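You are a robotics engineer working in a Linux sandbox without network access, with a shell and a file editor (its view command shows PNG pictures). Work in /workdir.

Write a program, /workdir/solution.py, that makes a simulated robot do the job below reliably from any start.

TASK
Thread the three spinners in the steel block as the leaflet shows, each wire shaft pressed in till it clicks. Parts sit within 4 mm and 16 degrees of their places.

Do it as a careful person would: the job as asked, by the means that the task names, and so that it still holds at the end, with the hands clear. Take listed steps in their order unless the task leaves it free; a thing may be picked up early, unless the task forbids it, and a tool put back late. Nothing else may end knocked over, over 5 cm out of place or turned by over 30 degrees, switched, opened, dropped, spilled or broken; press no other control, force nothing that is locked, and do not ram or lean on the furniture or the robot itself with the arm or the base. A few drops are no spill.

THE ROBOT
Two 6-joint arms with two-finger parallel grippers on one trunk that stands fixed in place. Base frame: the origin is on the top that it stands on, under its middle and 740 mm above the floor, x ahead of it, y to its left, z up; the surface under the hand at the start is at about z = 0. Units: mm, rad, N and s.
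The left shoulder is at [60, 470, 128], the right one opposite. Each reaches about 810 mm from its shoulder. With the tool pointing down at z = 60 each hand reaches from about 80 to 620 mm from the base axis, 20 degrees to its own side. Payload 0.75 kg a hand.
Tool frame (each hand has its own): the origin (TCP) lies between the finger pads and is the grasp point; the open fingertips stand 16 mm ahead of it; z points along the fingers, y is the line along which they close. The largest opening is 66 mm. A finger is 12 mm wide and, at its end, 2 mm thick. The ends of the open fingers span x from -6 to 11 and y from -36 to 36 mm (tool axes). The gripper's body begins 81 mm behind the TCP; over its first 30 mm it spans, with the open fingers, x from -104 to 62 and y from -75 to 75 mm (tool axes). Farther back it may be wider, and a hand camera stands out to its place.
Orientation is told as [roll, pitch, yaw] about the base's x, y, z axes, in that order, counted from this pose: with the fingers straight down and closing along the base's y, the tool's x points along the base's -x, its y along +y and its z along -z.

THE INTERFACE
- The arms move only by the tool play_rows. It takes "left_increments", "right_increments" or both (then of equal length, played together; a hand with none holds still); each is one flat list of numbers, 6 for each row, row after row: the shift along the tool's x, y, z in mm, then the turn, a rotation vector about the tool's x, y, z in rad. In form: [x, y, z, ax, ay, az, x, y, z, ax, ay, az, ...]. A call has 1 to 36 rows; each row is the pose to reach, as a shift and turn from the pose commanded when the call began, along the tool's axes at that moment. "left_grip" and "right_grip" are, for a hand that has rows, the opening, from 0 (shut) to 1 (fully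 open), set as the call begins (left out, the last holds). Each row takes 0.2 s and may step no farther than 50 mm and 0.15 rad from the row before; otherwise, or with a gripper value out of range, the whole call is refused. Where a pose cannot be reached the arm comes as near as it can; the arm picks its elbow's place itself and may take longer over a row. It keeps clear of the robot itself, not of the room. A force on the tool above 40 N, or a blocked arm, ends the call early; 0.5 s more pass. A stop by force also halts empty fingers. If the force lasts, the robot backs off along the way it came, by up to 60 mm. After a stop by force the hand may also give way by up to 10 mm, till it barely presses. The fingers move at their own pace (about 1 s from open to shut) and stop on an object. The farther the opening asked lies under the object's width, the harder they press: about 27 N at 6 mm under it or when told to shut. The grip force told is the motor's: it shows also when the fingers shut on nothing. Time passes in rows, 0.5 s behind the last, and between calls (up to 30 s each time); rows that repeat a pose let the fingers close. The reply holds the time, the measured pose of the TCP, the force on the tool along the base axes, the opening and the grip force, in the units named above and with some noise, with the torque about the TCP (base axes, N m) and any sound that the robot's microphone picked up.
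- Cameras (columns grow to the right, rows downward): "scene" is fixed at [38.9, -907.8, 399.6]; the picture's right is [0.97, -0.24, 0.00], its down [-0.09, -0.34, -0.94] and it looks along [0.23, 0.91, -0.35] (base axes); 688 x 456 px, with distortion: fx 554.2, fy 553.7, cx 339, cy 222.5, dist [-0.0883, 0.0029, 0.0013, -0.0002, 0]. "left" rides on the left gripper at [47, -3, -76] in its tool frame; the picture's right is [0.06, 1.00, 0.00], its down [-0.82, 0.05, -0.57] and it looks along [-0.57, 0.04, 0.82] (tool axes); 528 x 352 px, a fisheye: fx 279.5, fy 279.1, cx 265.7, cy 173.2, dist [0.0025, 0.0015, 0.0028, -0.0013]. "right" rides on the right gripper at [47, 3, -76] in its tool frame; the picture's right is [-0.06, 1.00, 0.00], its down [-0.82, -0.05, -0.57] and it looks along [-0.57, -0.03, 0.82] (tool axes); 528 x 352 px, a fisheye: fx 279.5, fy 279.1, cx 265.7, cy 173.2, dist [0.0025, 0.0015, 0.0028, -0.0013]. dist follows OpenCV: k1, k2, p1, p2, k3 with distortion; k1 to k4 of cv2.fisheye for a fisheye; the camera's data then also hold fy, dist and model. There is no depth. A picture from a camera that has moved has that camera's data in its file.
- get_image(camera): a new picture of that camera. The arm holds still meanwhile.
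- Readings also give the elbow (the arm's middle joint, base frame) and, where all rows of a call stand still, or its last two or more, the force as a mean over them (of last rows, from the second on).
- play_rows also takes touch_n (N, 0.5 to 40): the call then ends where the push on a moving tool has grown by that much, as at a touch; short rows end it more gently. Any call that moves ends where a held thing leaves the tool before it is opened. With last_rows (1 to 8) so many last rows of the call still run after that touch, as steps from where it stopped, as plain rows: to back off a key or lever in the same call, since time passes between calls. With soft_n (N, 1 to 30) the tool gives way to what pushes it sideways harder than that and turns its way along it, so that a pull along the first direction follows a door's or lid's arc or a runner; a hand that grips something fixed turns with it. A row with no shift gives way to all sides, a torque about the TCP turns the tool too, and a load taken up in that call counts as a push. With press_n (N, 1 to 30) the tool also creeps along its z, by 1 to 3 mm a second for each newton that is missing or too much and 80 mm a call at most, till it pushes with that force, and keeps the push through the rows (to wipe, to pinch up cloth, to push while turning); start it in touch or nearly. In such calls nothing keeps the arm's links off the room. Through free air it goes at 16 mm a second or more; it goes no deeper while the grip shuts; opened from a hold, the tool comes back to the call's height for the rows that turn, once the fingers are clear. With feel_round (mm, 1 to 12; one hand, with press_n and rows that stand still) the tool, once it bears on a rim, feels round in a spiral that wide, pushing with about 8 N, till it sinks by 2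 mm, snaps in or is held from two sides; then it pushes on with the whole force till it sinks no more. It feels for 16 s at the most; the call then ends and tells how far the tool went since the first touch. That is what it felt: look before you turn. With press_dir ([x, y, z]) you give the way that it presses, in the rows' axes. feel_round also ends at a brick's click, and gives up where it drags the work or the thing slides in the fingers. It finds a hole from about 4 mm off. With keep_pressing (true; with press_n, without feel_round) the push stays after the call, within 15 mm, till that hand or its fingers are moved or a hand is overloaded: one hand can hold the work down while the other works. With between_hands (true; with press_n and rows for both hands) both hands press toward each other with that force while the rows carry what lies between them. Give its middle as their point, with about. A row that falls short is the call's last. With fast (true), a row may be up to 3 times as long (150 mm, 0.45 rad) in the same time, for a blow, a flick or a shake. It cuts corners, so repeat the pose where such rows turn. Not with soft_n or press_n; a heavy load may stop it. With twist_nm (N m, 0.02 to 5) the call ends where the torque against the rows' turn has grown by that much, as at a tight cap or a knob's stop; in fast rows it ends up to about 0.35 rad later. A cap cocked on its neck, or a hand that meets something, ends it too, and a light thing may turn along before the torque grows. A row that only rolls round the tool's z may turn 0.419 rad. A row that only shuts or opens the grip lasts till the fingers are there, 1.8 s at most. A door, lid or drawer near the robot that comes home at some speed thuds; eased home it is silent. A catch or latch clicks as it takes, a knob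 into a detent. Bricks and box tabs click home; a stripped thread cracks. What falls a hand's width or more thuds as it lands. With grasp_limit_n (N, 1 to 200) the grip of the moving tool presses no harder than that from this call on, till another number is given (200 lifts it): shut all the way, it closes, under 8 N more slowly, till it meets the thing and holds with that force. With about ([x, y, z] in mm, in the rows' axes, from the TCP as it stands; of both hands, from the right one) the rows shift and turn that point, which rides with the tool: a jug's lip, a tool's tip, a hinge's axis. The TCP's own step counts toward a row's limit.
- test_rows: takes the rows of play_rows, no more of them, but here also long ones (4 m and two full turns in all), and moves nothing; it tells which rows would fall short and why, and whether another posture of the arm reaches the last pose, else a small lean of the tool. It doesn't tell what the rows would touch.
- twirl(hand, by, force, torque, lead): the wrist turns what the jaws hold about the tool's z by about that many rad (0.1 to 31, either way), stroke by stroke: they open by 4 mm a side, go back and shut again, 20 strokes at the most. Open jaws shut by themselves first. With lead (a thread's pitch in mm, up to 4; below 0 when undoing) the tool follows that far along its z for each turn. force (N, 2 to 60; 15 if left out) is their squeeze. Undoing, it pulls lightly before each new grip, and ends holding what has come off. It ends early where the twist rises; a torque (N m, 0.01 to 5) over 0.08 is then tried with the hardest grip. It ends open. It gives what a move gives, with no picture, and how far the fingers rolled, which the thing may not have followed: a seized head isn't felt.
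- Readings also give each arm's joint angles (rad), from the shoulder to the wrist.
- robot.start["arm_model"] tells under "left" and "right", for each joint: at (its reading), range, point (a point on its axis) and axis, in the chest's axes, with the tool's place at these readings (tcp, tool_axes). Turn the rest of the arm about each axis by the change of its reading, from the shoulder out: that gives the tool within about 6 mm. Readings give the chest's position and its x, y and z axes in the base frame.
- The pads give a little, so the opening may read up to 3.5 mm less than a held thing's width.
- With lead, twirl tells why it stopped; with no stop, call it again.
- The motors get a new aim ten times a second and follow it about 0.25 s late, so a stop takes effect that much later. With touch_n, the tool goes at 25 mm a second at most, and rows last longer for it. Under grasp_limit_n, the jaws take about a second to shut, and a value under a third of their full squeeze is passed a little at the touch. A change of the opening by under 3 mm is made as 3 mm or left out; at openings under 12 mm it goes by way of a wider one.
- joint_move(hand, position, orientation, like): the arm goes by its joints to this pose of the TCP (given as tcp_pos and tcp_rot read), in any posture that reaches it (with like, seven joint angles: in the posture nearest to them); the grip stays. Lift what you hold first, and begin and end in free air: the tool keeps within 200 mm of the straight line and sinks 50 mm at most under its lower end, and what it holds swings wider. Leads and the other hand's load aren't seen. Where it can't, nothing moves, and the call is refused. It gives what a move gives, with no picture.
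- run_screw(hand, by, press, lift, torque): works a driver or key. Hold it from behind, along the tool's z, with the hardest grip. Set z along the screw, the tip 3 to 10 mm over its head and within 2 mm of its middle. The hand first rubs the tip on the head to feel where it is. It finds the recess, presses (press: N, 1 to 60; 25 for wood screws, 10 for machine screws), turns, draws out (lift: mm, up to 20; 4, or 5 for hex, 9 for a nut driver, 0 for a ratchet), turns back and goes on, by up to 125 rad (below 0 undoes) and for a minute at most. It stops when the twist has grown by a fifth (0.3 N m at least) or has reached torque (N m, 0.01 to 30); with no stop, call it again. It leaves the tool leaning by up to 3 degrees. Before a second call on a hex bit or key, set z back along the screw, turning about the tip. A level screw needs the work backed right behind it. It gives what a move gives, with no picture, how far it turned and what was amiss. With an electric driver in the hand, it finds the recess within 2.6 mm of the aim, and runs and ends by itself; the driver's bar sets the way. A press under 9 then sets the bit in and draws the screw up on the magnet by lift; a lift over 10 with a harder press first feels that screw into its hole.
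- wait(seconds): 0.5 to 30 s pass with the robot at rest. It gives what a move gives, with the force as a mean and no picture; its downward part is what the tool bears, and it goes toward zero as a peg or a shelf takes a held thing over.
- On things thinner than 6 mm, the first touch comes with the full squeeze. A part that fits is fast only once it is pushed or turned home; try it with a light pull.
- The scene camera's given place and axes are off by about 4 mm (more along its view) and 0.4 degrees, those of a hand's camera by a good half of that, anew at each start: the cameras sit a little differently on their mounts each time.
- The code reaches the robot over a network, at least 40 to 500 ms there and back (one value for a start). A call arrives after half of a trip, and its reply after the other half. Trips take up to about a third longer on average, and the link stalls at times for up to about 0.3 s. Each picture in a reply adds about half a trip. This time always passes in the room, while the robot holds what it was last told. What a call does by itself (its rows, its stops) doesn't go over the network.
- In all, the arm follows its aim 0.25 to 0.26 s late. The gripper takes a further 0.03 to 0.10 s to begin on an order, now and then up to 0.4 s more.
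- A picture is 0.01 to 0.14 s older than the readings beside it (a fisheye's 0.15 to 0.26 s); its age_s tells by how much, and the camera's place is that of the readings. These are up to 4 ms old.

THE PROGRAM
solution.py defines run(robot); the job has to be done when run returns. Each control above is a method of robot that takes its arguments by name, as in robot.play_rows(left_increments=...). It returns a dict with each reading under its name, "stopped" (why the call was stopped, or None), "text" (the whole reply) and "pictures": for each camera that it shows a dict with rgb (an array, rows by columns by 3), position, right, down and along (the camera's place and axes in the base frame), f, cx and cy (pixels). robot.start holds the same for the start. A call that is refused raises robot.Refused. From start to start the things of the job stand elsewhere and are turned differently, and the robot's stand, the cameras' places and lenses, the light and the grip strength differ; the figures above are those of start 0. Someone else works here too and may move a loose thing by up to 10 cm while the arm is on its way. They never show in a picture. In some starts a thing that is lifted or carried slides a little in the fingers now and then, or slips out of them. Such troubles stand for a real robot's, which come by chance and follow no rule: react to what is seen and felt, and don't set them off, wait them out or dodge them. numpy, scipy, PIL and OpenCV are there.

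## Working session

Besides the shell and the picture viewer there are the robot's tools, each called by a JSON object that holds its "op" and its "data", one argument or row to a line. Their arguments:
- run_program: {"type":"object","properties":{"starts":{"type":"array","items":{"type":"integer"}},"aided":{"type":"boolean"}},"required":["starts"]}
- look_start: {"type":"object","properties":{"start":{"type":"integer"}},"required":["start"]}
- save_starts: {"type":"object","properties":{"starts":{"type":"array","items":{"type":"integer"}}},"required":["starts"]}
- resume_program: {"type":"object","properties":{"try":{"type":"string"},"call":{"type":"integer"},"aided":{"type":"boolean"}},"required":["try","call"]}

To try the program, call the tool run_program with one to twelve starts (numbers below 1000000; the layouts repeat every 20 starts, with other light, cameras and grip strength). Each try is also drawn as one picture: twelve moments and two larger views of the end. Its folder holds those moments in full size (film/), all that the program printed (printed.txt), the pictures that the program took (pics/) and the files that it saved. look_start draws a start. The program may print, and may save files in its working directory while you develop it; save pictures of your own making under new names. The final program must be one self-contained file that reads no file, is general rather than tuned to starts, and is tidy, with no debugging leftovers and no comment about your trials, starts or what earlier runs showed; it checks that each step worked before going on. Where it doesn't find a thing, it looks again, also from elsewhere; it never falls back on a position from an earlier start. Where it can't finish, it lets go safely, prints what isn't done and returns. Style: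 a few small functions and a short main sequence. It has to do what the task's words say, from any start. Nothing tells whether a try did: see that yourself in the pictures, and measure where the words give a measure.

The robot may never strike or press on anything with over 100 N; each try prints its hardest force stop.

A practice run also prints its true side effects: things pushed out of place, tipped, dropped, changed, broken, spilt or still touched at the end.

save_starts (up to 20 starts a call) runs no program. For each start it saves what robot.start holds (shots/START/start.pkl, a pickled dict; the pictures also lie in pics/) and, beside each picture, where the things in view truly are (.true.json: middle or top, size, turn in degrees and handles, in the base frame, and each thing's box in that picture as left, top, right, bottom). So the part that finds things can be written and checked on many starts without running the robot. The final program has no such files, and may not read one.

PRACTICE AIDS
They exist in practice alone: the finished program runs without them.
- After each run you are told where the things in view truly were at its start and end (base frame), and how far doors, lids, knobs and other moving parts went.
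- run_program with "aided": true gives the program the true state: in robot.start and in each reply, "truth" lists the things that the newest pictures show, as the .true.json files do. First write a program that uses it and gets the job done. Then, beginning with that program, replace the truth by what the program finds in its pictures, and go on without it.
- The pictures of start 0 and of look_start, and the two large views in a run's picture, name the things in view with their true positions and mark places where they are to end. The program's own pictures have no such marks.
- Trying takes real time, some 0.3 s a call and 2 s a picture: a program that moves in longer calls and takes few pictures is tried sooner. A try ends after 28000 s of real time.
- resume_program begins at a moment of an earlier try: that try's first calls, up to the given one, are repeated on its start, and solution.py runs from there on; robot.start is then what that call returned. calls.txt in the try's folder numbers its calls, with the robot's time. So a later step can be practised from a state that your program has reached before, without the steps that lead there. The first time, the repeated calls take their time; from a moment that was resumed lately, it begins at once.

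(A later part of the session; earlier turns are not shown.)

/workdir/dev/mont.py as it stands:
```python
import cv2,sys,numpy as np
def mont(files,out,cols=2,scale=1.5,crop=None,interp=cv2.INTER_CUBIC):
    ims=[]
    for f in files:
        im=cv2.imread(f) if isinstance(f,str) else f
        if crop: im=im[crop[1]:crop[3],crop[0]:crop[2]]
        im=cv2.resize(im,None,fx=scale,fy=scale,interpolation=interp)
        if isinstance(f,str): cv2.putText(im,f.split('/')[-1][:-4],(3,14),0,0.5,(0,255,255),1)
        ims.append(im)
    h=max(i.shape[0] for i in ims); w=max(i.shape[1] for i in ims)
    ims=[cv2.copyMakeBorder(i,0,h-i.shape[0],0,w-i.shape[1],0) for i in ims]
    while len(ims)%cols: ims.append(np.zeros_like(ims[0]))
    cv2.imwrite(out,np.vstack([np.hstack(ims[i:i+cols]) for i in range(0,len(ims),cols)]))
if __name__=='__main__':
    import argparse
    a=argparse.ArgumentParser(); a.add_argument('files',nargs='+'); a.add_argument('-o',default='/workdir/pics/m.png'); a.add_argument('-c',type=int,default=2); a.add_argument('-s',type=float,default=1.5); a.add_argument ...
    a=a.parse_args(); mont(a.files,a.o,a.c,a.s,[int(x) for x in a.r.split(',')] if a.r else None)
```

```bash
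cd /workdir; cat src/50_room.py src/30_hand.py
```

```text
# ---------------------------------------------------------------- clearance of gripper and arm

def highest(normals, offsets, points):
    """How far each point lies outside the farthest of some planes."""
    heights = normals.astype(points.dtype) @ points.reshape(-1, 3).T
    heights += offsets.astype(points.dtype)[:, None]
    return heights.max(0).reshape(points.shape[:-1])


class Solid:
    """A convex piece of the gripper in the tool's frame; jaw tells which way it travels on opening."""

    def __init__(self, corners, jaw=0):
        hull = ConvexHull(corners)
        self.faces, self.jaw = np.unique(hull.equations.round(6), axis=0), jaw
        self.outline = np.unique(np.linspace(corners[:, None], corners[None], 5).reshape(-1, 3), axis=0)
        self.outline = self.outline[(abs(self.outline @ self.faces[:, :3].T + self.faces[:, 3]) < 0.01).sum(1) >= 2]

    def gap(self, points, opening):
        offset = self.faces[:, 3] - self.faces[:, 1] * self.jaw * opening / 2
        return highest(self.faces[:, :3], offset, points)

    def hit(self, origin, rays, opening, margin):
        """How far along each ray this piece begins, grown by the margin; infinity where the ray misses."""
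        height = self.faces[:, :3] @ (origin - [0, self.jaw * opening / 2, 0]) + self.faces[:, 3] - margin
        slope = rays @ self.faces[:, :3].T
        at = -height / np.where(slope == 0, 1e-9, slope)
        enter, leave = np.where(slope < 0, at, 0).max(-1), np.where(slope >= 0, at, np.inf).min(-1)
        return np.where(enter < leave, enter, np.inf)

    def edges(self, opening):
        return self.outline + [0, self.jaw * opening / 2, 0]


FINGERS = [Solid(corners * [1, jaw, 1], jaw) for corners in (
    np.vstack([grid((-5, 9.5), (0, 3), 16), grid((-30, 30), (0, 40), -73)]),
    grid((-30, 30), (14, 42), (-42, -73))) for jaw in (1, -1)]
GRIPPER = FINGERS + [Solid(grid((-25, 25), (-79, 79), (-103, -72))), Solid(grid((20, 64), (-12, 12), (-96, -71))),
                     Solid(grid((-121, -35), (-25, 25), (-143, -95))), Solid(grid((-42, 40), (-40, 40), (-235, -100)))]
FOREARM_RADIUS, LOAD_RADIUS = 47.0, 3.0
# About how far the gripper moves for one rad of each joint.
LEVER = np.array([500.0, 500, 400, 200, 220, 130])


def rod(a, b, radius, spacing=5.0):
    """Balls (x, y, z, radius) along a line."""
    a, b = np.asarray(a, float), np.asarray(b, float)
    points = np.linspace(a, b, int(np.linalg.norm(b - a) / spacing) + 2)
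    return np.c_[points, np.broadcast_to(radius, len(points))]


class Slab:
    """A box in the room: its middle, its axes and half its size."""

    def __init__(self, middle, axes, half):
        self.middle, self.axes, self.half = np.asarray(middle, float), axes, np.asarray(half, float)

    def gap(self, points):
        normals = np.vstack([self.axes.T, -self.axes.T])
        return highest(normals, -normals @ self.middle - np.tile(self.half, 2), points)


WALL = Slab((0, 1085, 0), np.eye(3), (2000, 500, 2000))


class Room:
    """What one hand has to keep clear of: balls (x, y, z, radius), slabs, the table and the robot."""

    def __init__(self, hand, other, balls=(), slabs=()):
        p, _, elbow, wrist = other.arm.forward(other.joints)
        robot = [rod((0, 0, 0), (-150, 0, 500), 60, 40), rod(other.arm.shoulder, elbow, 70, 50),
                 rod(elbow, wrist, 60, 50), rod(wrist, p, 110, 50), np.r_[hand.arm.shoulder - 40 * UP, 70][None]]
        self.hand, self.balls, self.slabs = hand, np.vstack(robot + list(balls)), [WALL] + list(slabs)
        self.sunk = 0.0

    def to_slabs(self, points):
        points = points + self.sunk * UP
        return np.min([points[..., 2]] + [s.gap(points) for s in self.slabs], 0)

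    def to_balls(self, points, balls):
        return (cdist(points.reshape(-1, 3), balls[:, :3]) - balls[:, 3]).min(1, initial=99).reshape(points.shape[:-1])

    def gaps(self, q, opening, load=None):
        """For each posture: the least gap of the fingers with their load (points in the tool's frame), and of the rest."""
        p, R, elbow, wrist = self.hand.arm.forward(q)
        near = self.balls[cdist((p + wrist) / 2, self.balls[:, :3]).min(0) < 220 + self.balls[:, 3]]
        local, radii = ((near[:, :3] - p[:, None]) @ R).astype(np.float32), near[:, 3].astype(np.float32)
        gaps = [np.minimum((solid.gap(local, opening) - radii).min(1, initial=99),
                           self.to_slabs(p[:, None] + solid.edges(opening) @ flip(R)).min(1)) for solid in GRIPPER]
        forearm = np.linspace(elbow, wrist, 9, axis=1)
        gaps.append(np.minimum(self.to_balls(forearm, self.balls[self.balls[:, 2] + self.balls[:, 3] > 60]),
                               self.to_slabs(forearm)).min(1) - FOREARM_RADIUS)
        front = np.minimum(gaps[0], gaps[1])
        if load is not None:
            points = p[:, None] + load @ flip(R)
            front = np.minimum(front, np.minimum(self.to_balls(points, near), self.to_slabs(points)).min(1) - LOAD_RADIUS)
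        return front, np.min(gaps[2:], 0)

    def room_at(self, q, opening, load=None, margin=0.02):
        """The least gap of anything on the arm; far below zero outside the arm's limits."""
        fine, gap = self.hand.arm.allows(q, margin), np.full(len(q), -99.0)
        if fine.any():
            front, rest = self.gaps(q[fine], opening, load)
            gap[fine] = np.minimum(front, rest - 4)
        return gap

    def route(self, goal, wanted):
        """Postures to pass on the way to a goal, with more room the farther they are from both ends; or None."""
        ends, opening, load = np.array([self.hand.joints, goal]), self.hand.opening, self.hand.held and self.hand.held.load()
        margin = min(np.minimum(ends - JOINT_LOW, JOINT_HIGH - ends).min() - 0.02, 0.02)
        at_ends = self.room_at(ends, opening, load, margin)
        p, R = self.hand.arm.forward(ends)[:2]

        def free(q):
            away = cdist(q * LEVER, ends * LEVER)
            least = np.minimum(wanted, (at_ends - 1 + 0.08 * away).min(1))
            return self.room_at(q, opening, load, margin) > np.where(away.min(1) < 150, least, np.maximum(least, 0))

        raised = [np.r_[waist, 0.0, 1.35, end[3:]] for waist in (*ends[:, 0], 0.8) for end in ends]
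        above = np.vstack(raised + [self.hand.arm.inverse(p + rise * UP - back * R[..., 2], R)
                                    for rise in (0, 25, 60, 120, 200) for back in (0, 40) if rise or back])
        way = shortest_way(np.vstack([ends, above[free(above)]]), free)
        return grown_way(ends, free) if way is None else way

    def travel(self, goal):
        for wanted, step in ((22.0, 36.0), (12.0, 24.0), (6.0, 14.0), (2.5, 8.0)):
            way = self.route(goal, wanted)
            if way is not None:
                note('  narrow way', wanted) if wanted < 20 else 0  #D
                return self.hand.swing(way, step)
        note('  no way', self.hand.joints * 57.3, goal * 57.3, self.gaps(np.array([self.hand.joints, goal]), self.hand.opening, self.hand.held and self.hand.held.load()), self.hand.pose[0], self.hand.arm.forward(goal)[0])  #D
        raise Stopped('no free way')

    def pictures_from(self, postures):
        views = []
        for q in postures:
            self.travel(q)
            views.append(self.hand.look())
        return views


def passable(a, b, free):
    return free(np.linspace(a, b, int(np.linalg.norm((b - a) * LEVER) / 12) + 3)[1:-1]).all()


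def shortest_way(nodes, free, known=()):
    """The nodes after the first on the shortest free way to the second; links are checked only as they come up."""
    length, checked = cdist(nodes * LEVER, nodes * LEVER) + 30, set(known)
    while True:
        before = sparse.csgraph.dijkstra(length, indices=1, return_predecessors=True)[1]
        if before[0] < 0:
            return None
        way = [0]
        while way[-1] != 1:
            way.append(before[way[-1]])
        for a, b in zip(way, way[1:]):
            if (a, b) not in checked and not passable(nodes[a], nodes[b], free):
                length[a, b] = length[b, a] = 0
                break
            checked.add((a, b))
        else:
            return nodes[way[1:]]


def grown_way(ends, free, rounds=120):
    """A way between two postures, found by growing a tree of free steps from each till they meet; or None."""
    rng, trees = np.random.default_rng(0), [[[end]] for end in ends]
    for k in range(rounds):
        tips = [np.array([branch[-1] for branch in tree]) for tree in trees]
        own, other = tips[k % 2], tips[1 - k % 2]
        aims = rng.choice(np.vstack(tips), 10) + rng.normal(size=(10, 6)) * rng.uniform(40, 300) / LEVER
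        nearest = cdist(aims * LEVER, own * LEVER).argmin(1)
        steps = own[nearest] + unit((aims - own[nearest]) * LEVER) / LEVER * np.arange(12, 121, 12)[:, None, None]
        counts = free(steps.reshape(-1, 6)).reshape(-1, 10).cumprod(0).sum(0)
        grown = [trees[k % 2][nearest[j]] + [steps[counts[j] - 1, j]] for j in np.flatnonzero(counts)]
        trees[k % 2] += grown
        for branch in grown[:3]:
            met = trees[1 - k % 2][np.linalg.norm((other - branch[-1]) * LEVER, axis=1).argmin()]
            if passable(branch[-1], met[-1], free):
                inner = (branch + met[::-1])[::-1 if k % 2 else 1][1:-1]
                order = [0, *range(2, len(inner) + 2), 1]
                return shortest_way(np.vstack([ends, inner]), free, zip(order, order[1:]))
    return None
# ---------------------------------------------------------------- one arm with its gripper and camera

FULL_OPENING = 66.0
# How far the command leads each joint when it turns down (first row) and up: at the start, and the bounds of what is learnt.
LAG = np.array([[-3.0, -38.0, -13.0, -4.0, -5.0, -4.0], [3.0, -4.0, 3.0, 4.0, 4.0, 4.0]]) * 1e-3
LAG_LEEWAY = np.array([6.0, 22.0, 18.0, 11.0, 11.0, 9.0]) * 1e-3
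JOINT_STIFFNESS = np.array([60.0, 200, 400, 20, 135, 10]) * 1e3


class Stopped(Exception):
    """A move ended early or went astray."""


class Hand:
    """Works in true joint angles (reading plus offset) and commands ahead of the joints' friction."""

    def __init__(self, robot, name):
        self.robot, self.name, self.side = robot, name, 1 if name == 'right' else -1
        self.arm, self.as_read, self.lens = Arm(self.side), Arm(self.side), Lens(robot.start['pictures'][name])
        self.errors, self.mounts, self.grey = np.zeros(12), [], None
        self.held, self.clicked, self.lag = None, False, LAG
        self.read(robot.start)
        self.aim = self.q.copy()

    def read(self, reply):
        """Takes in a reply; the joint readings are sharpened by the finer readings of the tool."""
        self.reply, self.opening = reply, reply[self.name + '_opening']
        self.force = np.array(reply[self.name + '_force'], float)
        self.clicked |= any(line.startswith('heard') and ('snap' in line or 'click' in line)
                            for line in reply.get('text', '').splitlines())
        q = np.delete(reply[self.name + '_joint angles'], 2)
        self.read_p = np.array(reply[self.name + '_tcp_pos'], float)
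        self.read_R = Rotation.from_euler('xyz', reply[self.name + '_tcp_rot']).as_matrix() @ TOOL_DOWN
        p, R = self.as_read.forward(q)[:2]
        weight = np.array([8.0] * 3 + [1000.0] * 3)
        J = self.as_read.jacobian(q) * weight[:, None]
        gap = np.r_[self.read_p - p, rotvec(self.read_R @ R.T)] * weight
        self.q = q + np.linalg.solve(J.T @ J + 1e6 * np.eye(6), J.T @ gap)

    @property
    def joints(self):
        return self.q + self.errors[:6]

    @property
    def pose(self):
        return self.arm.forward(self.joints)[:2]

    def mount(self):
        """The camera's true place and axes in the tool's frame."""
        mean = np.median(self.mounts, 0)
        axes = turn(mean[3:])
        return mean[:3] + axes @ self.errors[6:9], axes @ turn(self.errors[9:])

    def look(self):
        picture = self.robot.get_image(camera=self.name)['pictures'][self.name]
        self.mounts.append(np.r_[(picture['position'] - self.read_p) @ self.read_R,
                                 rotvec(self.read_R.T @ camera_axes(picture))])
        return View(self, picture)

    def call(self, control, **arguments):
        try:
            self.read(control(**arguments))
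        except self.robot.Refused as why:
            raise Stopped(f'refused: {why}') from why

    def sync(self):
        """Makes the commanded pose known again. The hand has to be in free air."""
        aim = self.q + self.lag.mean(0)
        p, R = self.as_read.forward(aim)[:2]
        angles = Rotation.from_matrix(R @ TOOL_DOWN).as_euler('xyz')
        self.call(self.robot.joint_move, hand=self.name, position=p.tolist(), orientation=angles.tolist(),
                  like=np.insert(aim, 2, 0).tolist())
        self.aim = aim

    def send(self, aims, **options):
        """Plays these commanded joint angles as rows, with more rows where a step is too long."""
        aims = np.vstack([self.aim, aims])
        p, R = self.as_read.forward(aims)[:2]
        size = np.maximum(np.linalg.norm(np.diff(p, axis=0), axis=1) / 44,
                          np.linalg.norm(rotvec(R[1:] @ flip(R[:-1])), axis=1) / 0.135)
        aims = np.vstack([np.linspace(a, b, int(n) + 2)[1:] for a, b, n in zip(aims, aims[1:], size)])
        for part in np.array_split(aims, -(-len(aims) // 36)):
            self.play(part, **options)

    def play(self, aims, tries=3, **options):
        """One call of rows. A stop on force close to the goal comes from the joints' friction, and the move goes on."""
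        p0, R0 = self.as_read.forward(self.aim)[:2]
        p, R = self.as_read.forward(aims)[:2]
        rows = np.hstack([(p - p0) @ R0, rotvec(R0.T @ R)])
        self.going = aims[-1]  #D
        self.call(self.robot.play_rows, **{self.name + '_increments': rows.ravel().tolist()}, **options)
        why = self.reply['stopped']
        self.aim = self.q.copy() if why else aims[-1]
        if why:
            rest = np.linalg.norm(self.as_read.forward(aims[-1] - self.lag.mean(0))[0] - self.read_p)
            if tries == 1 or rest > 22 or 'force' not in why:
                raise Stopped(why)
            self.play(self.aim + np.array([[0.3], [0.6], [0.85], [1], [1], [1]]) * (aims[-1] - self.aim), tries - 1, **options)

    def follow(self, path, learn=True, hold=3, **options):
        """Moves through these true joint angles, a row each, and learns the friction from where it ends."""
        at, aim, way, aims = self.q, self.aim, np.zeros(6), []
        for q in np.asarray(path) - self.errors[:6]:
            moves = abs(q - at) > 8e-4
            way = np.where(moves, np.sign(q - at), way)
            at = np.where(moves, q, at)
            aim = np.where(moves, q + np.where(way > 0, self.lag[1], self.lag[0]), aim)
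            aims.append(aim)
        first = np.asarray(path)[min(2, len(path) - 1)] - self.joints
        taken_up = self.q + self.lag.mean(0) + 0.4 * np.sign(first) * np.diff(self.lag, axis=0)[0]
        start = self.q
        self.send([np.where(abs(first) > 8e-4, taken_up, self.aim)] + aims + [aim] * hold, **options)
        if learn:
            self.learn_lag(way, at - start)

    def learn_lag(self, way, travel):
        surprise = np.clip(self.aim - self.q - np.where(way > 0, self.lag[1], self.lag[0]), -0.012, 0.012)
        gain = np.where(way == 0, 0, np.where(abs(travel) > 0.008, 0.6, 0.25))
        change = gain * surprise * np.array([np.where(way < 0, 1, 0.4), np.where(way > 0, 1, 0.4)])
        self.lag = np.clip(self.lag + change, LAG - LAG_LEEWAY, LAG + LAG_LEEWAY)

    def swing(self, corners, step):
        """Goes through these postures, straight in joint space, easing in and out."""
        corners = np.vstack([self.joints, corners])
        dense = np.linspace(corners[:-1], corners[1:], 12, axis=1).reshape(-1, 6)
        p, R = self.arm.forward(dense)[:2]
        sizes = [np.linalg.norm(np.diff(p, axis=0), axis=1) / step, abs(np.diff(dense, axis=0)).max(1) / 0.14,
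                 np.linalg.norm(rotvec(R[1:] @ flip(R[:-1])), axis=1) / 0.125]
        rows = np.r_[0, np.max(sizes, 0) + 1e-9].cumsum()
        share = np.r_[0.5, np.ones(int(rows[-1])), 0.5].cumsum()
        self.follow(np.array([np.interp(share / share[-1] * rows[-1], rows, q) for q in dense.T]).T)

    def line(self, p, R=None, step=12.0, **options):
        """Takes the TCP straight to a pose, step mm a row."""
        p0, R0 = self.pose
        spin = np.zeros(3) if R is None else rotvec(R @ R0.T)
        rows = int(max(np.linalg.norm(p - p0) / step, np.linalg.norm(spin) / 0.08)) + 1
        share = np.arange(1, rows + 1)[:, None] / rows
        path = self.arm.inverse(p0 + share * (p - p0), turn(share * spin) @ R0)
        if not self.arm.allows(path, -0.02).all():
            raise Stopped('out of reach')
        self.follow(path, **options)

    def home_in(self, p, R, way, stops, within):
        """Comes up to a pose from this way, halting at each distance; again if it ends too far to the side."""
        for _ in range(4):
            for back in stops:
                self.line(p + back * way, R, step=6)
            aside = np.linalg.norm(np.cross(self.pose[0] - p, way))
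            if aside < within:
                return
            stops = stops[-2:]
        if aside > within + 3.5:
            raise Stopped('something holds the hand back')

    def bear_down(self, limit):
        """Pushes straight down, ever harder, till a click or this force; the joints are loaded in step so that the hand stays put."""
        rest, (p, R) = self.aim, self.pose
        per_newton, drift = -self.arm.jacobian(self.joints)[2] / JOINT_STIFFNESS, np.zeros(6)
        for push in range(4, 50, 3):
            aim = rest + push * per_newton + drift
            self.send([(self.aim + aim) / 2, aim, aim])
            note('   push', push, self.pose[0] - p, np.degrees(rotvec(self.pose[1] @ R.T)), 'F', self.force, 'raw %.0f' % np.linalg.norm(self.force), self.clicked)  #D
            if self.clicked or np.linalg.norm(self.force) > limit:
                break
            drift += 0.8 * np.nan_to_num(self.arm.inverse(np.r_[p[:2], self.pose[0][2]], R) - self.joints)

    def ease_off(self):
        self.send(np.linspace(self.aim, self.q + self.lag.mean(0), 4)[1:])

    def grip(self, opening, rows=1, **options):
        rest = self.q + self.lag.mean(0) + 0.5 * (self.aim - self.q - self.lag.mean(0))
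        self.send([rest] * rows, **{self.name + '_grip': float(np.clip(opening / FULL_OPENING, 0, 1))}, **options)
```

```bash
cd /workdir; cat dev/devhook.py dev/m9.py dev/show.py dev/summ.py; tail -25 runs/042_start173/log.txt | cut -c1-200; ls -la runs/042_start173 | head -20
```

```text
import pickle, time, traceback, os
np.set_printoptions(precision=1, suppress=True, linewidth=250, floatmode='fixed')
SHOTS, LOG, FITS, POINTS, NOW = [], [], [], [], [0.0, 0]
LOGFILE = open('log.txt', 'w')
def note(*words, fits=()):
    print('%5.0f' % NOW[0], *words, *['#%d' % (len(FITS) + k) for k in range(len(fits))], file=LOGFILE, flush=True)
    for seen, views in fits:
        FITS.append(dict(shape=seen.shape.kind + ' ' + seen.shape.colour, points=seen.shape.points, p=seen.p.copy(), R=seen.R.copy(), score=seen.score, views=[(v.number, v.p.copy(), v.R.copy(), v.tool_p.copy(), v.tool_R.copy()) for v in views], word=str(words[0])))
def grasp_text(g):
    held = g.thing.in_frame(g.p, g.R)
    return '%s %s at %s tilt %.0f cost %.1f w%.0f op%.0f lean %.0f slant %.0f pad %s' % (g.hand.name, g.thing.shape, g.thing.p, np.degrees(np.arccos(min(g.thing.axis[2], 1))), g.cost, g.site.width, g.opening, np.degrees(np.arctan2(-held.axis[0], -held.axis[2])), np.degrees(np.arccos(-g.R[2, 2])), held.at(g.site.touch.mean(0))[::2])
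Grasp.__str__ = grasp_text
TRUTH = {}
_look = Hand.look
def _look2(self):
    get = self.robot.get_image
    def spy(**k):
        r = get(**k); TRUTH[len(SHOTS)] = r.get('truth'); return r
    class Proxy:
        get_image = staticmethod(spy)
    robot, self.robot = self.robot, Proxy
    try: v = _look(self)
    finally: self.robot = robot
    v.number = len(SHOTS); NOW[1] += 1
    SHOTS.append(dict(side=self.side, read=v.read, opening=v.opening, t=NOW[0]))
    return v
Hand.look = _look2
_read = Hand.read
def _logged(self, reply):
    _read(self, reply)
    if reply['t'] != NOW[0]: NOW[:] = reply['t'], NOW[1] + 1
    for line in reply.get('text', '').splitlines():
        if line.startswith(('heard', 'stopped')): note('   >>', line)
    LOG.append(dict(side=self.side, t=reply['t'], q=self.q.copy(), aim=getattr(self, 'going', self.q).copy(), F=np.r_[reply[self.name + '_force'], reply[self.name + '_moment']], lag=self.lag.copy(), op=self.opening, gf=reply[self.name + '_gripper_force']))
Hand.read = _logged
_init = Hand.__init__
def _init2(self, robot, name):
    robot.start.setdefault('pictures', {})
    if name not in robot.start['pictures']: robot.start['pictures'][name] = dict(f=279.5, fy=279.1, cx=265.7, cy=173.2, dist=[0.0025, 0.0015, 0.0028, -0.0013])
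    _init(self, robot, name)
Hand.__init__ = _init2
SHAPES = {str(x): x for st in STEPS for x in st.values()}
SHAPES.update({str(BOARD): BOARD, str(BLOCK): BLOCK})
def state_of(b):
    f = lambda x: (str(x.shape), x.p.copy(), x.R.copy())
    return dict(t=NOW[0], hands={h.side: dict(errors=h.errors, mounts=list(h.mounts), grey=h.grey, lag=h.lag.copy(), aim=h.aim.copy(), lens=h.lens.__dict__, arm=dict(h.arm.__dict__)) for h in b.hands},
                stacks={c: [f(x) for x in s] for c, s in b.stacks.items()}, loose=[f(x) for x in b.loose], boards={s: f(x) for s, x in b.boards.items()}, block=b.block and f(b.block), leaflet=b.leaflet and b.leaflet.__dict__)
def checkpoint(b): POINTS.append(state_of(b))
def dump(b): pickle.dump(dict(shots=SHOTS, log=LOG, fits=FITS, points=POINTS, truth=TRUTH, last=state_of(b)), open('D.pkl', 'wb'))
def restore(b, S):
    g = lambda x: Sighting(SHAPES.get(x[0], BLOCK), x[1], x[2])
    for h in b.hands:
        d = dict(S['hands'][h.side]); h.lens.__dict__.update(d.pop('lens')); h.arm.__dict__.update(d.pop('arm')); h.__dict__.update(d); h.going = h.aim
    b.stacks = {c: [g(x) for x in s] for c, s in S['stacks'].items()}; b.loose = [g(x) for x in S['loose']]; b.boards = {s: g(x) for s, x in S['boards'].items()}; b.block = g(S['block'])
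    b.leaflet = Slab(S['leaflet']['middle'], S['leaflet']['axes'], S['leaflet']['half'])
def resumed(robot, b):
    if robot.start['t'] < 5: return False
    S = min(pickle.load(open('/workdir/runs/%s/D.pkl' % open('/workdir/dev/resume.txt').read().strip(), 'rb'))['points'], key=lambda S: abs(S['t'] - robot.start['t']))
    note('resumed', S['t'], robot.start['t']); restore(b, S); return True

_get_ready, _add_part, _align, _run, BENCH, TURNS = get_ready, add_part, align_blades, run, [], {}
def get_ready(bench):
    BENCH.append(bench)
    if not resumed(bench.hands[0].robot, bench): _get_ready(bench)
def add_part(bench, colour, shape):
    TURNS[colour] = TURNS.get(colour, 0) + 1
    if len(bench.stacks[colour]) < TURNS[colour]:
        checkpoint(bench); note('=====', colour, shape, 'cpu %.0f calls %d' % (time.process_time(), NOW[1])); _add_part(bench, colour, shape)
def align_blades(bench, colour, **k):
    checkpoint(bench); note('===== align', colour, k); _align(bench, colour, **k)
def run(robot):
    try: _run(robot)
    except Exception: note(traceback.format_exc()); print(traceback.format_exc()[-600:])
    finally: dump(BENCH[0])
"""show.py run fit-numbers... -> pics/show.png"""
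from lib import *
ims=[]
for a in sys.argv[1:]:
    if '_' in a: D=load2(a); continue
    s,vs=D['fitted'](int(a)); mm=max(1.5*np.ptp(s.shape.points,axis=0).max(),45); mm=min(mm,110)
    X=s.middle if s.shape is not WIRE else s.at((0,0,30))
    ims+=[draw(v,s,X,mm,250,'#%s v%d %s'%(a,v.number,s.shape.kind)) for v in vs[-4:]]
mont(ims,'/workdir/pics/show.png',min(len(ims),6),1)
"""summ.py run...: one line per part"""
import sys,re
for run in sys.argv[1:]:
    print('##',run); out=None
    for l in open(f'/workdir/runs/{run}/log.txt'):
        w=l.split(); f=re.findall(r'#(\d+)',l)
        if '=====' in l:
            if out: print(out)
            out='%5s %-22s'%(w[0],' '.join(w[2:5]).replace(' cpu',''))
        elif out is None or len(w)<2: continue
        elif w[1]=='sharpen': out+=' S%s'%w[5][1:]
        elif w[1]=='replanned': out+='(%s%s)'%(w[2][0],re.search(r'lean (\S+)',l)[1])
        elif w[1]=='shift': out+=' shift'
        elif w[1]=='turn': out+=' turn%s'%w[-1]
        elif w[1]=='held': out+=' h%s'%w[3][1:] if not out.endswith(('x','w','J')) else ''
        elif w[1]=='target': out+=' T%s'%w[3][1:]
        elif w[1]=='hover': out+=' x' if not out.endswith(('x','"','w','J')) else 'x'
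        elif w[1]=='apart' and float(re.search(r'\[\s*(\S+)',l)[1])>7.4: out+='w'
        elif 'TAKEN' in l: out+='J'
        elif w[1]=='seated': out+=' in'
        elif w[1]=='on': out+=' O%s[%s %s]'%(w[4][1:],re.search(r'off \[(.*?)\]',l)[1].split()[2],re.search(r'heading (\S+)',l)[1].split('.')[0] if 'blade' in out or 'align' in out else '')
        elif w[1]=='!!!!!': out+=' !!'+' '.join(w[2:7])+'\n      '
        elif w[1]=='>>' and 'snap' not in l: out+=' <%s>'%' '.join(w[2:8])
        if f and w[1] in('sharpen','on'): out+='#'+f[0]
    print(out)
  461   shut 13.7 off [-1.1 -1.0 -0.3] [-0.1  0.1  0.1]
  461   in hand y 1.0 #19
  463    loose score 0.42 match 0.56 moved [-0.1 -0.0 -2.7] turned [ 1.3 -4.0  1.3] 
  463   held score 0.39 match 0.56 moved [-0.0  0.1 -2.3] turned [0.7 0.0 0.6] y 0.08 lean 50 op 13.7 #20
  463   descent cost 0.1 heading -120 above 1
  478    loose score 0.34 match 0.46 moved [-0.8  0.2 -1.0] turned [ 0.7 -7.3 -1.1] 
  478   held score 0.41 match 0.55 moved [-0.1  0.2 -0.4] turned [ 0.4  0.0 -1.7] y 0.21 lean 50 op 13.7 #21
  478   target match 0.30 moved [-0.5  1.0  0.0] #22
  478   descent cost 0.1 heading -120 above 1
  495   hover [0.0 0.2 1.3]
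  497    depth 2 [ 0.3 -0.1  1.2]
  500    depth 5.5 [ 0.5 -0.3  1.8]
  502    depth 9.5 [-0.2 -0.1 -0.3]
  508    apart [ 2.5 -0.0] [-0.9 -0.3 -1.8]
  514   seated [ 0.6 -0.3  2.0] 13.7
  527   on station score 0.45 match 0.61 off [ 0.7 -0.2  1.7] tilt 0.9 heading 42.2 #23
  532 ===== green green skirt cpu 35 calls 242
  532  plan left green skirt at [365.1 114.5  18.5] tilt 103 cost 5.1 w15 op28 lean 90 slant 16 pad [ 2.5 12.5]
  541   sharpen green skirt score 0.51 match 0.64 moved [0.2 1.3 2.0] turned 2.0 tilt 103.0 low 3.0 #24
  541   replanned left green skirt at [365.5 116.1  20.6] tilt 103 cost 4.3 w15 op28 lean 90 slant 16 pad [ 2.5 12.5]
  554   shut 13.7 off [0.2 0.2 2.4] [-0.1  0.2 -0.2]
  554   in hand y -0.2 #25
  556    loose score 0.58 match 0.72 moved [-1.0  0.2 -0.7] turned [0.0 3.7 0.2] 
  556   held score 0.53 match 0.66 moved [-0.8  0.1 -0.7] turned [ 0.0  0.0 -0.4] y 0.13 lean 90 op 13.7 #26
  556   descent cost 0.4 heading 78 above 3
total 1532
drwxr-xr-x   4 agent agent    4096 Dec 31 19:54 .
drwxr-xr-x 100 agent agent    4096 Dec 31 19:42 ..
-rw-r--r--   1 agent agent    5453 Jan  1  1970 calls.txt
drwxr-xr-x   2 agent agent    4096 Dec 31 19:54 film
-rw-r--r--   1 agent agent 1413663 Jan  1  1970 film.png
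-rw-r--r--   1 agent agent    7026 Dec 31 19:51 log.txt
drwxr-xr-x   2 agent agent    4096 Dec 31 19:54 pics
-rw-r--r--   1 agent agent       0 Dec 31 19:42 printed.txt
-rw-r--r--   1 agent agent  115844 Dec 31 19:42 solution.py
```

```bash
cd /workdir; cat dev/lib.py | head -120; tail -5 runs/042_start173/calls.txt; cat dev/dry.py
```

```text
import sys,glob,pickle,json,time
for f in sorted(glob.glob('/workdir/src/[0-8]*.py')): exec(compile(open(f).read(),f,'exec'),globals())
np.set_printoptions(precision=2,suppress=True,linewidth=220,sign=' ')
sys.path.insert(0,'/workdir/dev')
from mont import mont
def virt(v,X,mm,px=300,up=UP,img=None):
    """virtual pinhole crop centred on X, mm wide at X"""
    d=np.linalg.norm(X-v.p); z=(X-v.p)/d; x=np.cross(z,up)
    if np.linalg.norm(x)<0.15: x=v.R[:,0]-z*(v.R[:,0]@z)
    x=unit(x); y=np.cross(z,x)
    g=(np.arange(px)-(px-1)/2)*mm/px; G=X+g[None,:,None]*x+g[:,None,None]*y
    u=v.pixels(G).astype(np.float32)
    im=cv2.remap(v.rgb if img is None else img,u[...,0],u[...,1],cv2.INTER_CUBIC)[...,::-1].copy()
    def pr(P):
        r=np.asarray(P,float)-v.p; r=r*(d/(r@z))[...,None]+v.p-X
        return np.stack([r@x,r@y],-1)*px/mm+(px-1)/2
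    return im,pr
def ortho(v,centre,mm,res,z,yaw=0):
    g=(np.arange(int(mm/res))-(int(mm/res)-1)/2)*res; R=about(2,yaw)
    G=np.r_[centre[:2],z]-g[:,None,None]*R[:,0]-g[None,:,None]*R[:,1]
    u=v.pixels(G).astype(np.float32); return cv2.remap(v.rgb,u[...,0],u[...,1],cv2.INTER_CUBIC)[...,::-1].copy()
class FakeHand:
    def __init__(s,side,pic): s.side=side; s.arm=Arm(side); s.as_read=Arm(side); s.lens=Lens(pic); s.errors=np.zeros(12); s.mounts=[]; s.name='right' if side>0 else 'left'
    def mount(s):
        m=np.mean(s.mounts,0); R=turn(m[3:]); return m[:3]+R@s.errors[6:9],R@turn(s.errors[9:])
def load_old(run,errors=None):
    P=pickle.load(open(run+'/D.pkl','rb'))[0]; H={}; V=[]
    for p in P:
        s=1 if p['side']=='right' else -1
        h=H.setdefault(s,FakeHand(s,p['pic'])); h.q=p['q0']; h.opening=p['opening']
        h.mounts.append(np.r_[p['R'].T@(p['pic']['position']-p['p']),rotvec(p['R'].T@camera_axes(p['pic']))])
        v=View(h,p['pic']); v.tag=p['tag']; v.truth=p['truth']; V.append(v)
    if errors is not None:
        H[-1].errors,H[1].errors=np.array(errors[0]),np.array(errors[1])
    for v in V: v.locate()
    return V,H
PIC0=dict(f=279.5,fy=279.1,cx=265.7,cy=173.2,dist=[0.0025,0.0015,0.0028,-0.0013])
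def load(run,relocate=True):
    D=pickle.load(open(f'/workdir/runs/{run}/D.pkl','rb')); H={}; V=[]
    for s in D['errors']: H[s]=FakeHand(s,PIC0); H[s].errors=D['errors'][s]; H[s].mounts=D['mounts'][s]; H[s].arm.__dict__.update(D.get('arms',{}).get(s,{}))
    for d in D['shots']:
        v=View.__new__(View); v.__dict__.update(d); v.hand=H[d['side']]; v.lens=v.hand.lens; v.even=v.clear=None
        if relocate: v.locate()
        V.append(v)
    for s in H:
        H[s].grey=D['grey'][s] if 'grey' in D else table_grey([v for v in V if v.hand.side==s and v.tag=='survey']) if V[0].tag=='survey' else np.array({-1:[111.,107,101],1:[122.,120,115]}[s])
    return V,H,D
def draw(v,fs,X=None,mm=80,px=260,label=None):
    if not isinstance(fs,(list,tuple)): fs=[fs]
    im,pr=virt(v,fs[0].middle if X is None else X,mm,px,img=v.balanced())
    for f in fs:
        sp,nr,w=outline(f.shape,((v.p-f.p)@f.R)[None])
        for u,ww in zip(pr(f.at(sp[0])),w[0]):
            if ww>0 and abs(u).max()<5000: cv2.circle(im,(int(u[0]*16),int(u[1]*16)),12,(255,255,0),-1,cv2.LINE_AA,4)
    if label: cv2.putText(im,label,(2,11),0,0.4,(0,255,255),1)
    return im
def seeing(V,X,n=8,margin=3):
    c=[v for v in V if np.isinf(v.to_fingers(unit(X-v.p)[None],margin))[0] and (abs(v.pixels(X)-[264,176])<[250,162]).all()]
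    return sorted(c,key=lambda v:np.linalg.norm(v.p-X))[:n]
def vray(v,X,mm,px,uv,up=UP):
    X=np.asarray(X,float); d=np.linalg.norm(X-v.p); z=(X-v.p)/d; x=np.cross(z,up)
    if np.linalg.norm(x)<0.15: x=v.R[:,0]-z*(v.R[:,0]@z)
    x=unit(x); y=np.cross(z,x); g=(np.array(uv,float)-(px-1)/2)*mm/px
    return unit(X+g[0]*x+g[1]*y-v.p)
def tri(L):
    o=np.array([v.p for v,r in L]); r=np.array([r for v,r in L]); X=crossing(o,r)
    return X,np.linalg.norm(np.cross(X-o,r),axis=1)
def offline_bench(s,redo=False):
    V,H,D=load('026_start%d'%s); hands=(H[-1],H[1]); b=Bench(hands); b.leaflet=find_leaflet(D['spots'])
    fn='/workdir/dev/bench%d.pkl'%s
    if redo or not os.path.exists(fn):
        b.take_stock(V); pickle.dump(([(x.p,x.R) for x in (b.boards[-1],b.boards[1],b.block)],[(str(x.shape),x.p,x.R) for x in b.loose]),open(fn,'wb'))
    F,L=pickle.load(open(fn,'rb')); b.views=V; b.boards={-1:Sighting(BOARD,*F[0]),1:Sighting(BOARD,*F[1])}; b.block=Sighting(BLOCK,*F[2]); b.loose=[Sighting(SHAPES[n],p,R) for n,p,R in L]
    b.level()
    for h in hands: h.joints=parked(h); h.opening=66
    return b,D
import os
SHAPES={str(x):x for st in STEPS for x in st.values()}
def load2(run):
    D=pickle.load(open(f'/workdir/runs/{run}/D.pkl','rb')); files=[f for f in sorted(glob.glob(f'/workdir/runs/{run}/pics/*.png'),key=lambda f:int(os.path.basename(f).split('_')[0])) if not os.path.basename(f).startswith('000_')]
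    files=files[len(files)-len(D['shots']):]; H={}
    for s,d in D['last']['hands'].items():
        h=H[s]=FakeHand(s,PIC0); h.errors,h.mounts,h.grey=d['errors'],d['mounts'],d['grey']; h.lens.__dict__.update(d['lens']); h.arm.__dict__.update(d['arm'])
    def view(n,pose=None):
        d=D['shots'][n]; v=View.__new__(View); v.__dict__.update(d); v.hand=H[d['side']]; v.lens=v.hand.lens; v.even=v.clear=None; v.rgb=cv2.imread(files[n])[...,::-1]; v.number=n; v.locate(); v.uncovered()
        if pose: v.p,v.R,v.tool_p,v.tool_R=pose
        return v
    def fitted(k):
        f=D['fits'][k]; kind,colour=f['shape'].split()
        shape=Shape('hole',colour,marks(colour,STATIONS[colour])) if kind=='hole' else Shape('tip',colour,[Piece(f['points'],'steel',30)]) if kind=='tip' else SHAPES[colour+' '+kind]
        s=Sighting(shape,f['p'],f['R']); s.score=f['score']; return s,[view(v[0],v[1:]) for v in f['views']]
    D['view'],D['fitted'],D['H']=view,fitted,H
    return D
def bench_of(D,S=None,t=None):
    S=S or D['last']; H=D['H']; b=Bench((H[-1],H[1])); SH=dict(SHAPES); SH.update({str(BOARD):BOARD,str(BLOCK):BLOCK}); g=lambda x:Sighting(SH.get(x[0],BLOCK),x[1],x[2])
    b.stacks={c:[g(x) for x in s] for c,s in S['stacks'].items()}; b.loose=[g(x) for x in S['loose']]; b.boards={s:g(x) for s,x in S['boards'].items()}; b.block=g(S['block']); b.leaflet=Slab(**S['leaflet'])
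    for s,h in H.items():
        l=[l for l in D['log'] if l['side']==s and l['t']<=(t or S['t'])+.01][-1]; h.joints=l['q']+h.errors[:6]; h.opening=l['op']; h.held=None; h.pose=h.arm.forward(h.joints)[:2]
    return b
def note(*a,**k): print(*a)
def truth_of(s):
    T={}
    for f in glob.glob(f'/workdir/shots/{s%20}/pics/*.true.json'):
        d=json.load(open(f)); d=d if isinstance(d,list) else d.get('things',d)
        for t in d:
            if 'centre' in t: T[tuple(t['centre'])]=t
    return list(T.values())
def resurvey(run):
    """the first survey of a run, with the present code"""
    D=load2(run); b=bench_of(D,D['points'][0]); b.loose=[]; b.block=None; b.stacks={c:[] for c in STATIONS}
    b.take_stock([D['view'](n) for n in range(28)]); return b,D
RUN_OF={12:'034_start132',13:'032_start13',14:'034_start134',15:'034_start135',16:'034_start136',17:'032_start17',18:'034_start138',19:'034_start139',2:'034_start122',4:'034_start124',10:'034_start130'}
def any_bench(s):
    """bench of layout s at the start, hands parked"""
    if s in RUN_OF:
        D=load2(RUN_OF[s]); b=bench_of(D,D['points'][0])
    else: b,D=offline_bench(s)
    for h in b.hands: h.joints=parked(h); h.opening=66; h.held=None; h.pose=h.arm.forward(h.joints)[:2]
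    return b,D
def fake_stacks(b,nsteps):
251 550.1 s play_rows
252 551.9 s play_rows
253 553.9 s play_rows
254 556.4 s play_rows
255 556.8 s get_image
"""kinematic dry run of the whole job on surveyed layouts: python3 dry.py 0 1 2 (log in /tmp/dry/log.txt)"""
import os; os.environ['OPENBLAS_NUM_THREADS']='1'
import sys,os,pickle,time,traceback,numpy as np
os.makedirs('/tmp/dry%s'%sys.argv[1],exist_ok=True); os.chdir('/tmp/dry%s'%sys.argv[1])
sys.path.insert(0,'/workdir/dev')
import lib, fake
S=fake.S
def ffit(g,views,*a,**k):
    s=S['Sighting'](g.shape,g.p,g.R); s.match=s.score=.5; s.spread=np.full(6,.1); return s
S['fit']=ffit; S['best_fit']=lambda gs,views,**k: ffit(gs[len(gs)//2-1 if len(gs)==10 and gs[-1] is None else 0],views)
S['View'].balanced=lambda s:None; S['View'].without=lambda s,h,m=0:s; S['has_come_along']=lambda *a:False; S['identify']=lambda sh,p,v:None; S['View'].uncovered=lambda s:None
S['Hand'].learn_lag=lambda *a:None; S['find_line']=lambda *a:(np.zeros(3),2); S['is_caught']=lambda h:True
_c=S['close_on']
def close_on(b,g): g.hand.robot.width=g.site.width-1; return _c(b,g)
S['close_on']=close_on
def press(h,l): h.clicked=True
S['Hand'].bear_down=press
CUR=[None]*4; _a=S['add_part']; TRUE={}
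def add_part(b,c,sh): CUR[:]='%s@%s'%(sh,c),c,sh,len(b.stacks[c]); TRUE.pop(c,0) if sh.kind=='blade' else 0; _a(b,c,sh)
S['add_part']=add_part
_l=S['let_go']; LAST=[None]
def let_go(h,away): LAST[0]=h.held.from_frame(*h.pose); _l(h,away)
S['let_go']=let_go
_o=S['on_station']
def on_station(b,h,c,sh,seat,*a,**k):
    s=_o(b,h,c,sh,seat,*a,**k)
    if sh.kind=='blade' and LAST[0].shape is sh: s.R=S['about'](2,LAST[0].heading)
    LAST[0]=S['Sighting'](S['WIRE'],s.p,s.R)
    return s
S['on_station']=on_station
class R2(fake.Robot):
    def play_rows(s,**k):
        for n in s.q:
            if k.get(n+'_grip')==0: k[n+'_grip']=s.width/66
        return super().play_rows(**k)
for s in map(int,sys.argv[1:]):
    ob,D=lib.offline_bench(s); st=S['state_of']
    r=R2({h.name:lib.parked(h)-h.errors[:6] for h in ob.hands}); hands=S['Hand'](r,'left'),S['Hand'](r,'right'); b=S['Bench'](hands)
    for h,o in zip(ob.hands,hands): h.lag=np.zeros((2,6)); h.aim=o.q; h.lens=o.lens
    S['restore'](b,st(ob)); t=time.time(); S['note']('######## layout',s); out=[]
    for h in hands: h.mounts=[np.median(h.mounts,0)]*2000
    def retries(b,action):
        try: action(False)
        except S['Stopped'] as e:
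            tb=traceback.extract_tb(e.__traceback__); out.append('%s: %s %s'%(CUR[0],e,[f.name for f in tb[2:]])); S['note'](traceback.format_exc())
            colour,sh,k=CUR[1:]
            if len(b.stacks[colour])<=k:
                if not any(h.held for h in hands) and sum(x.shape is sh for x in b.loose+b.threaded())==sum(x is sh for st_ in S['STEPS'] for x in st_.values()): b.loose.remove([x for x in b.loose if x.shape is sh][0])
                b.stacks[colour].append(S['Sighting'](sh,S['seat_of'](b,colour),S['about'](2,-S['heading_error'](b,0.))))
            for h in hands: h.held=None; r.q[h.name]=S['parked'](h)-h.errors[:6]
            for h in hands: h.read(r.reply()); h.aim=h.q
    S['with_retries']=retries; S['TURNS'].clear()
    S['thread_spinners'](b)
    print(s,'%.0fs calls %d pics %d t %.0f'%(time.time()-t,r.calls,r.pics,r.t),*out,sep='\n   ' if out else ' ',flush=True)
```

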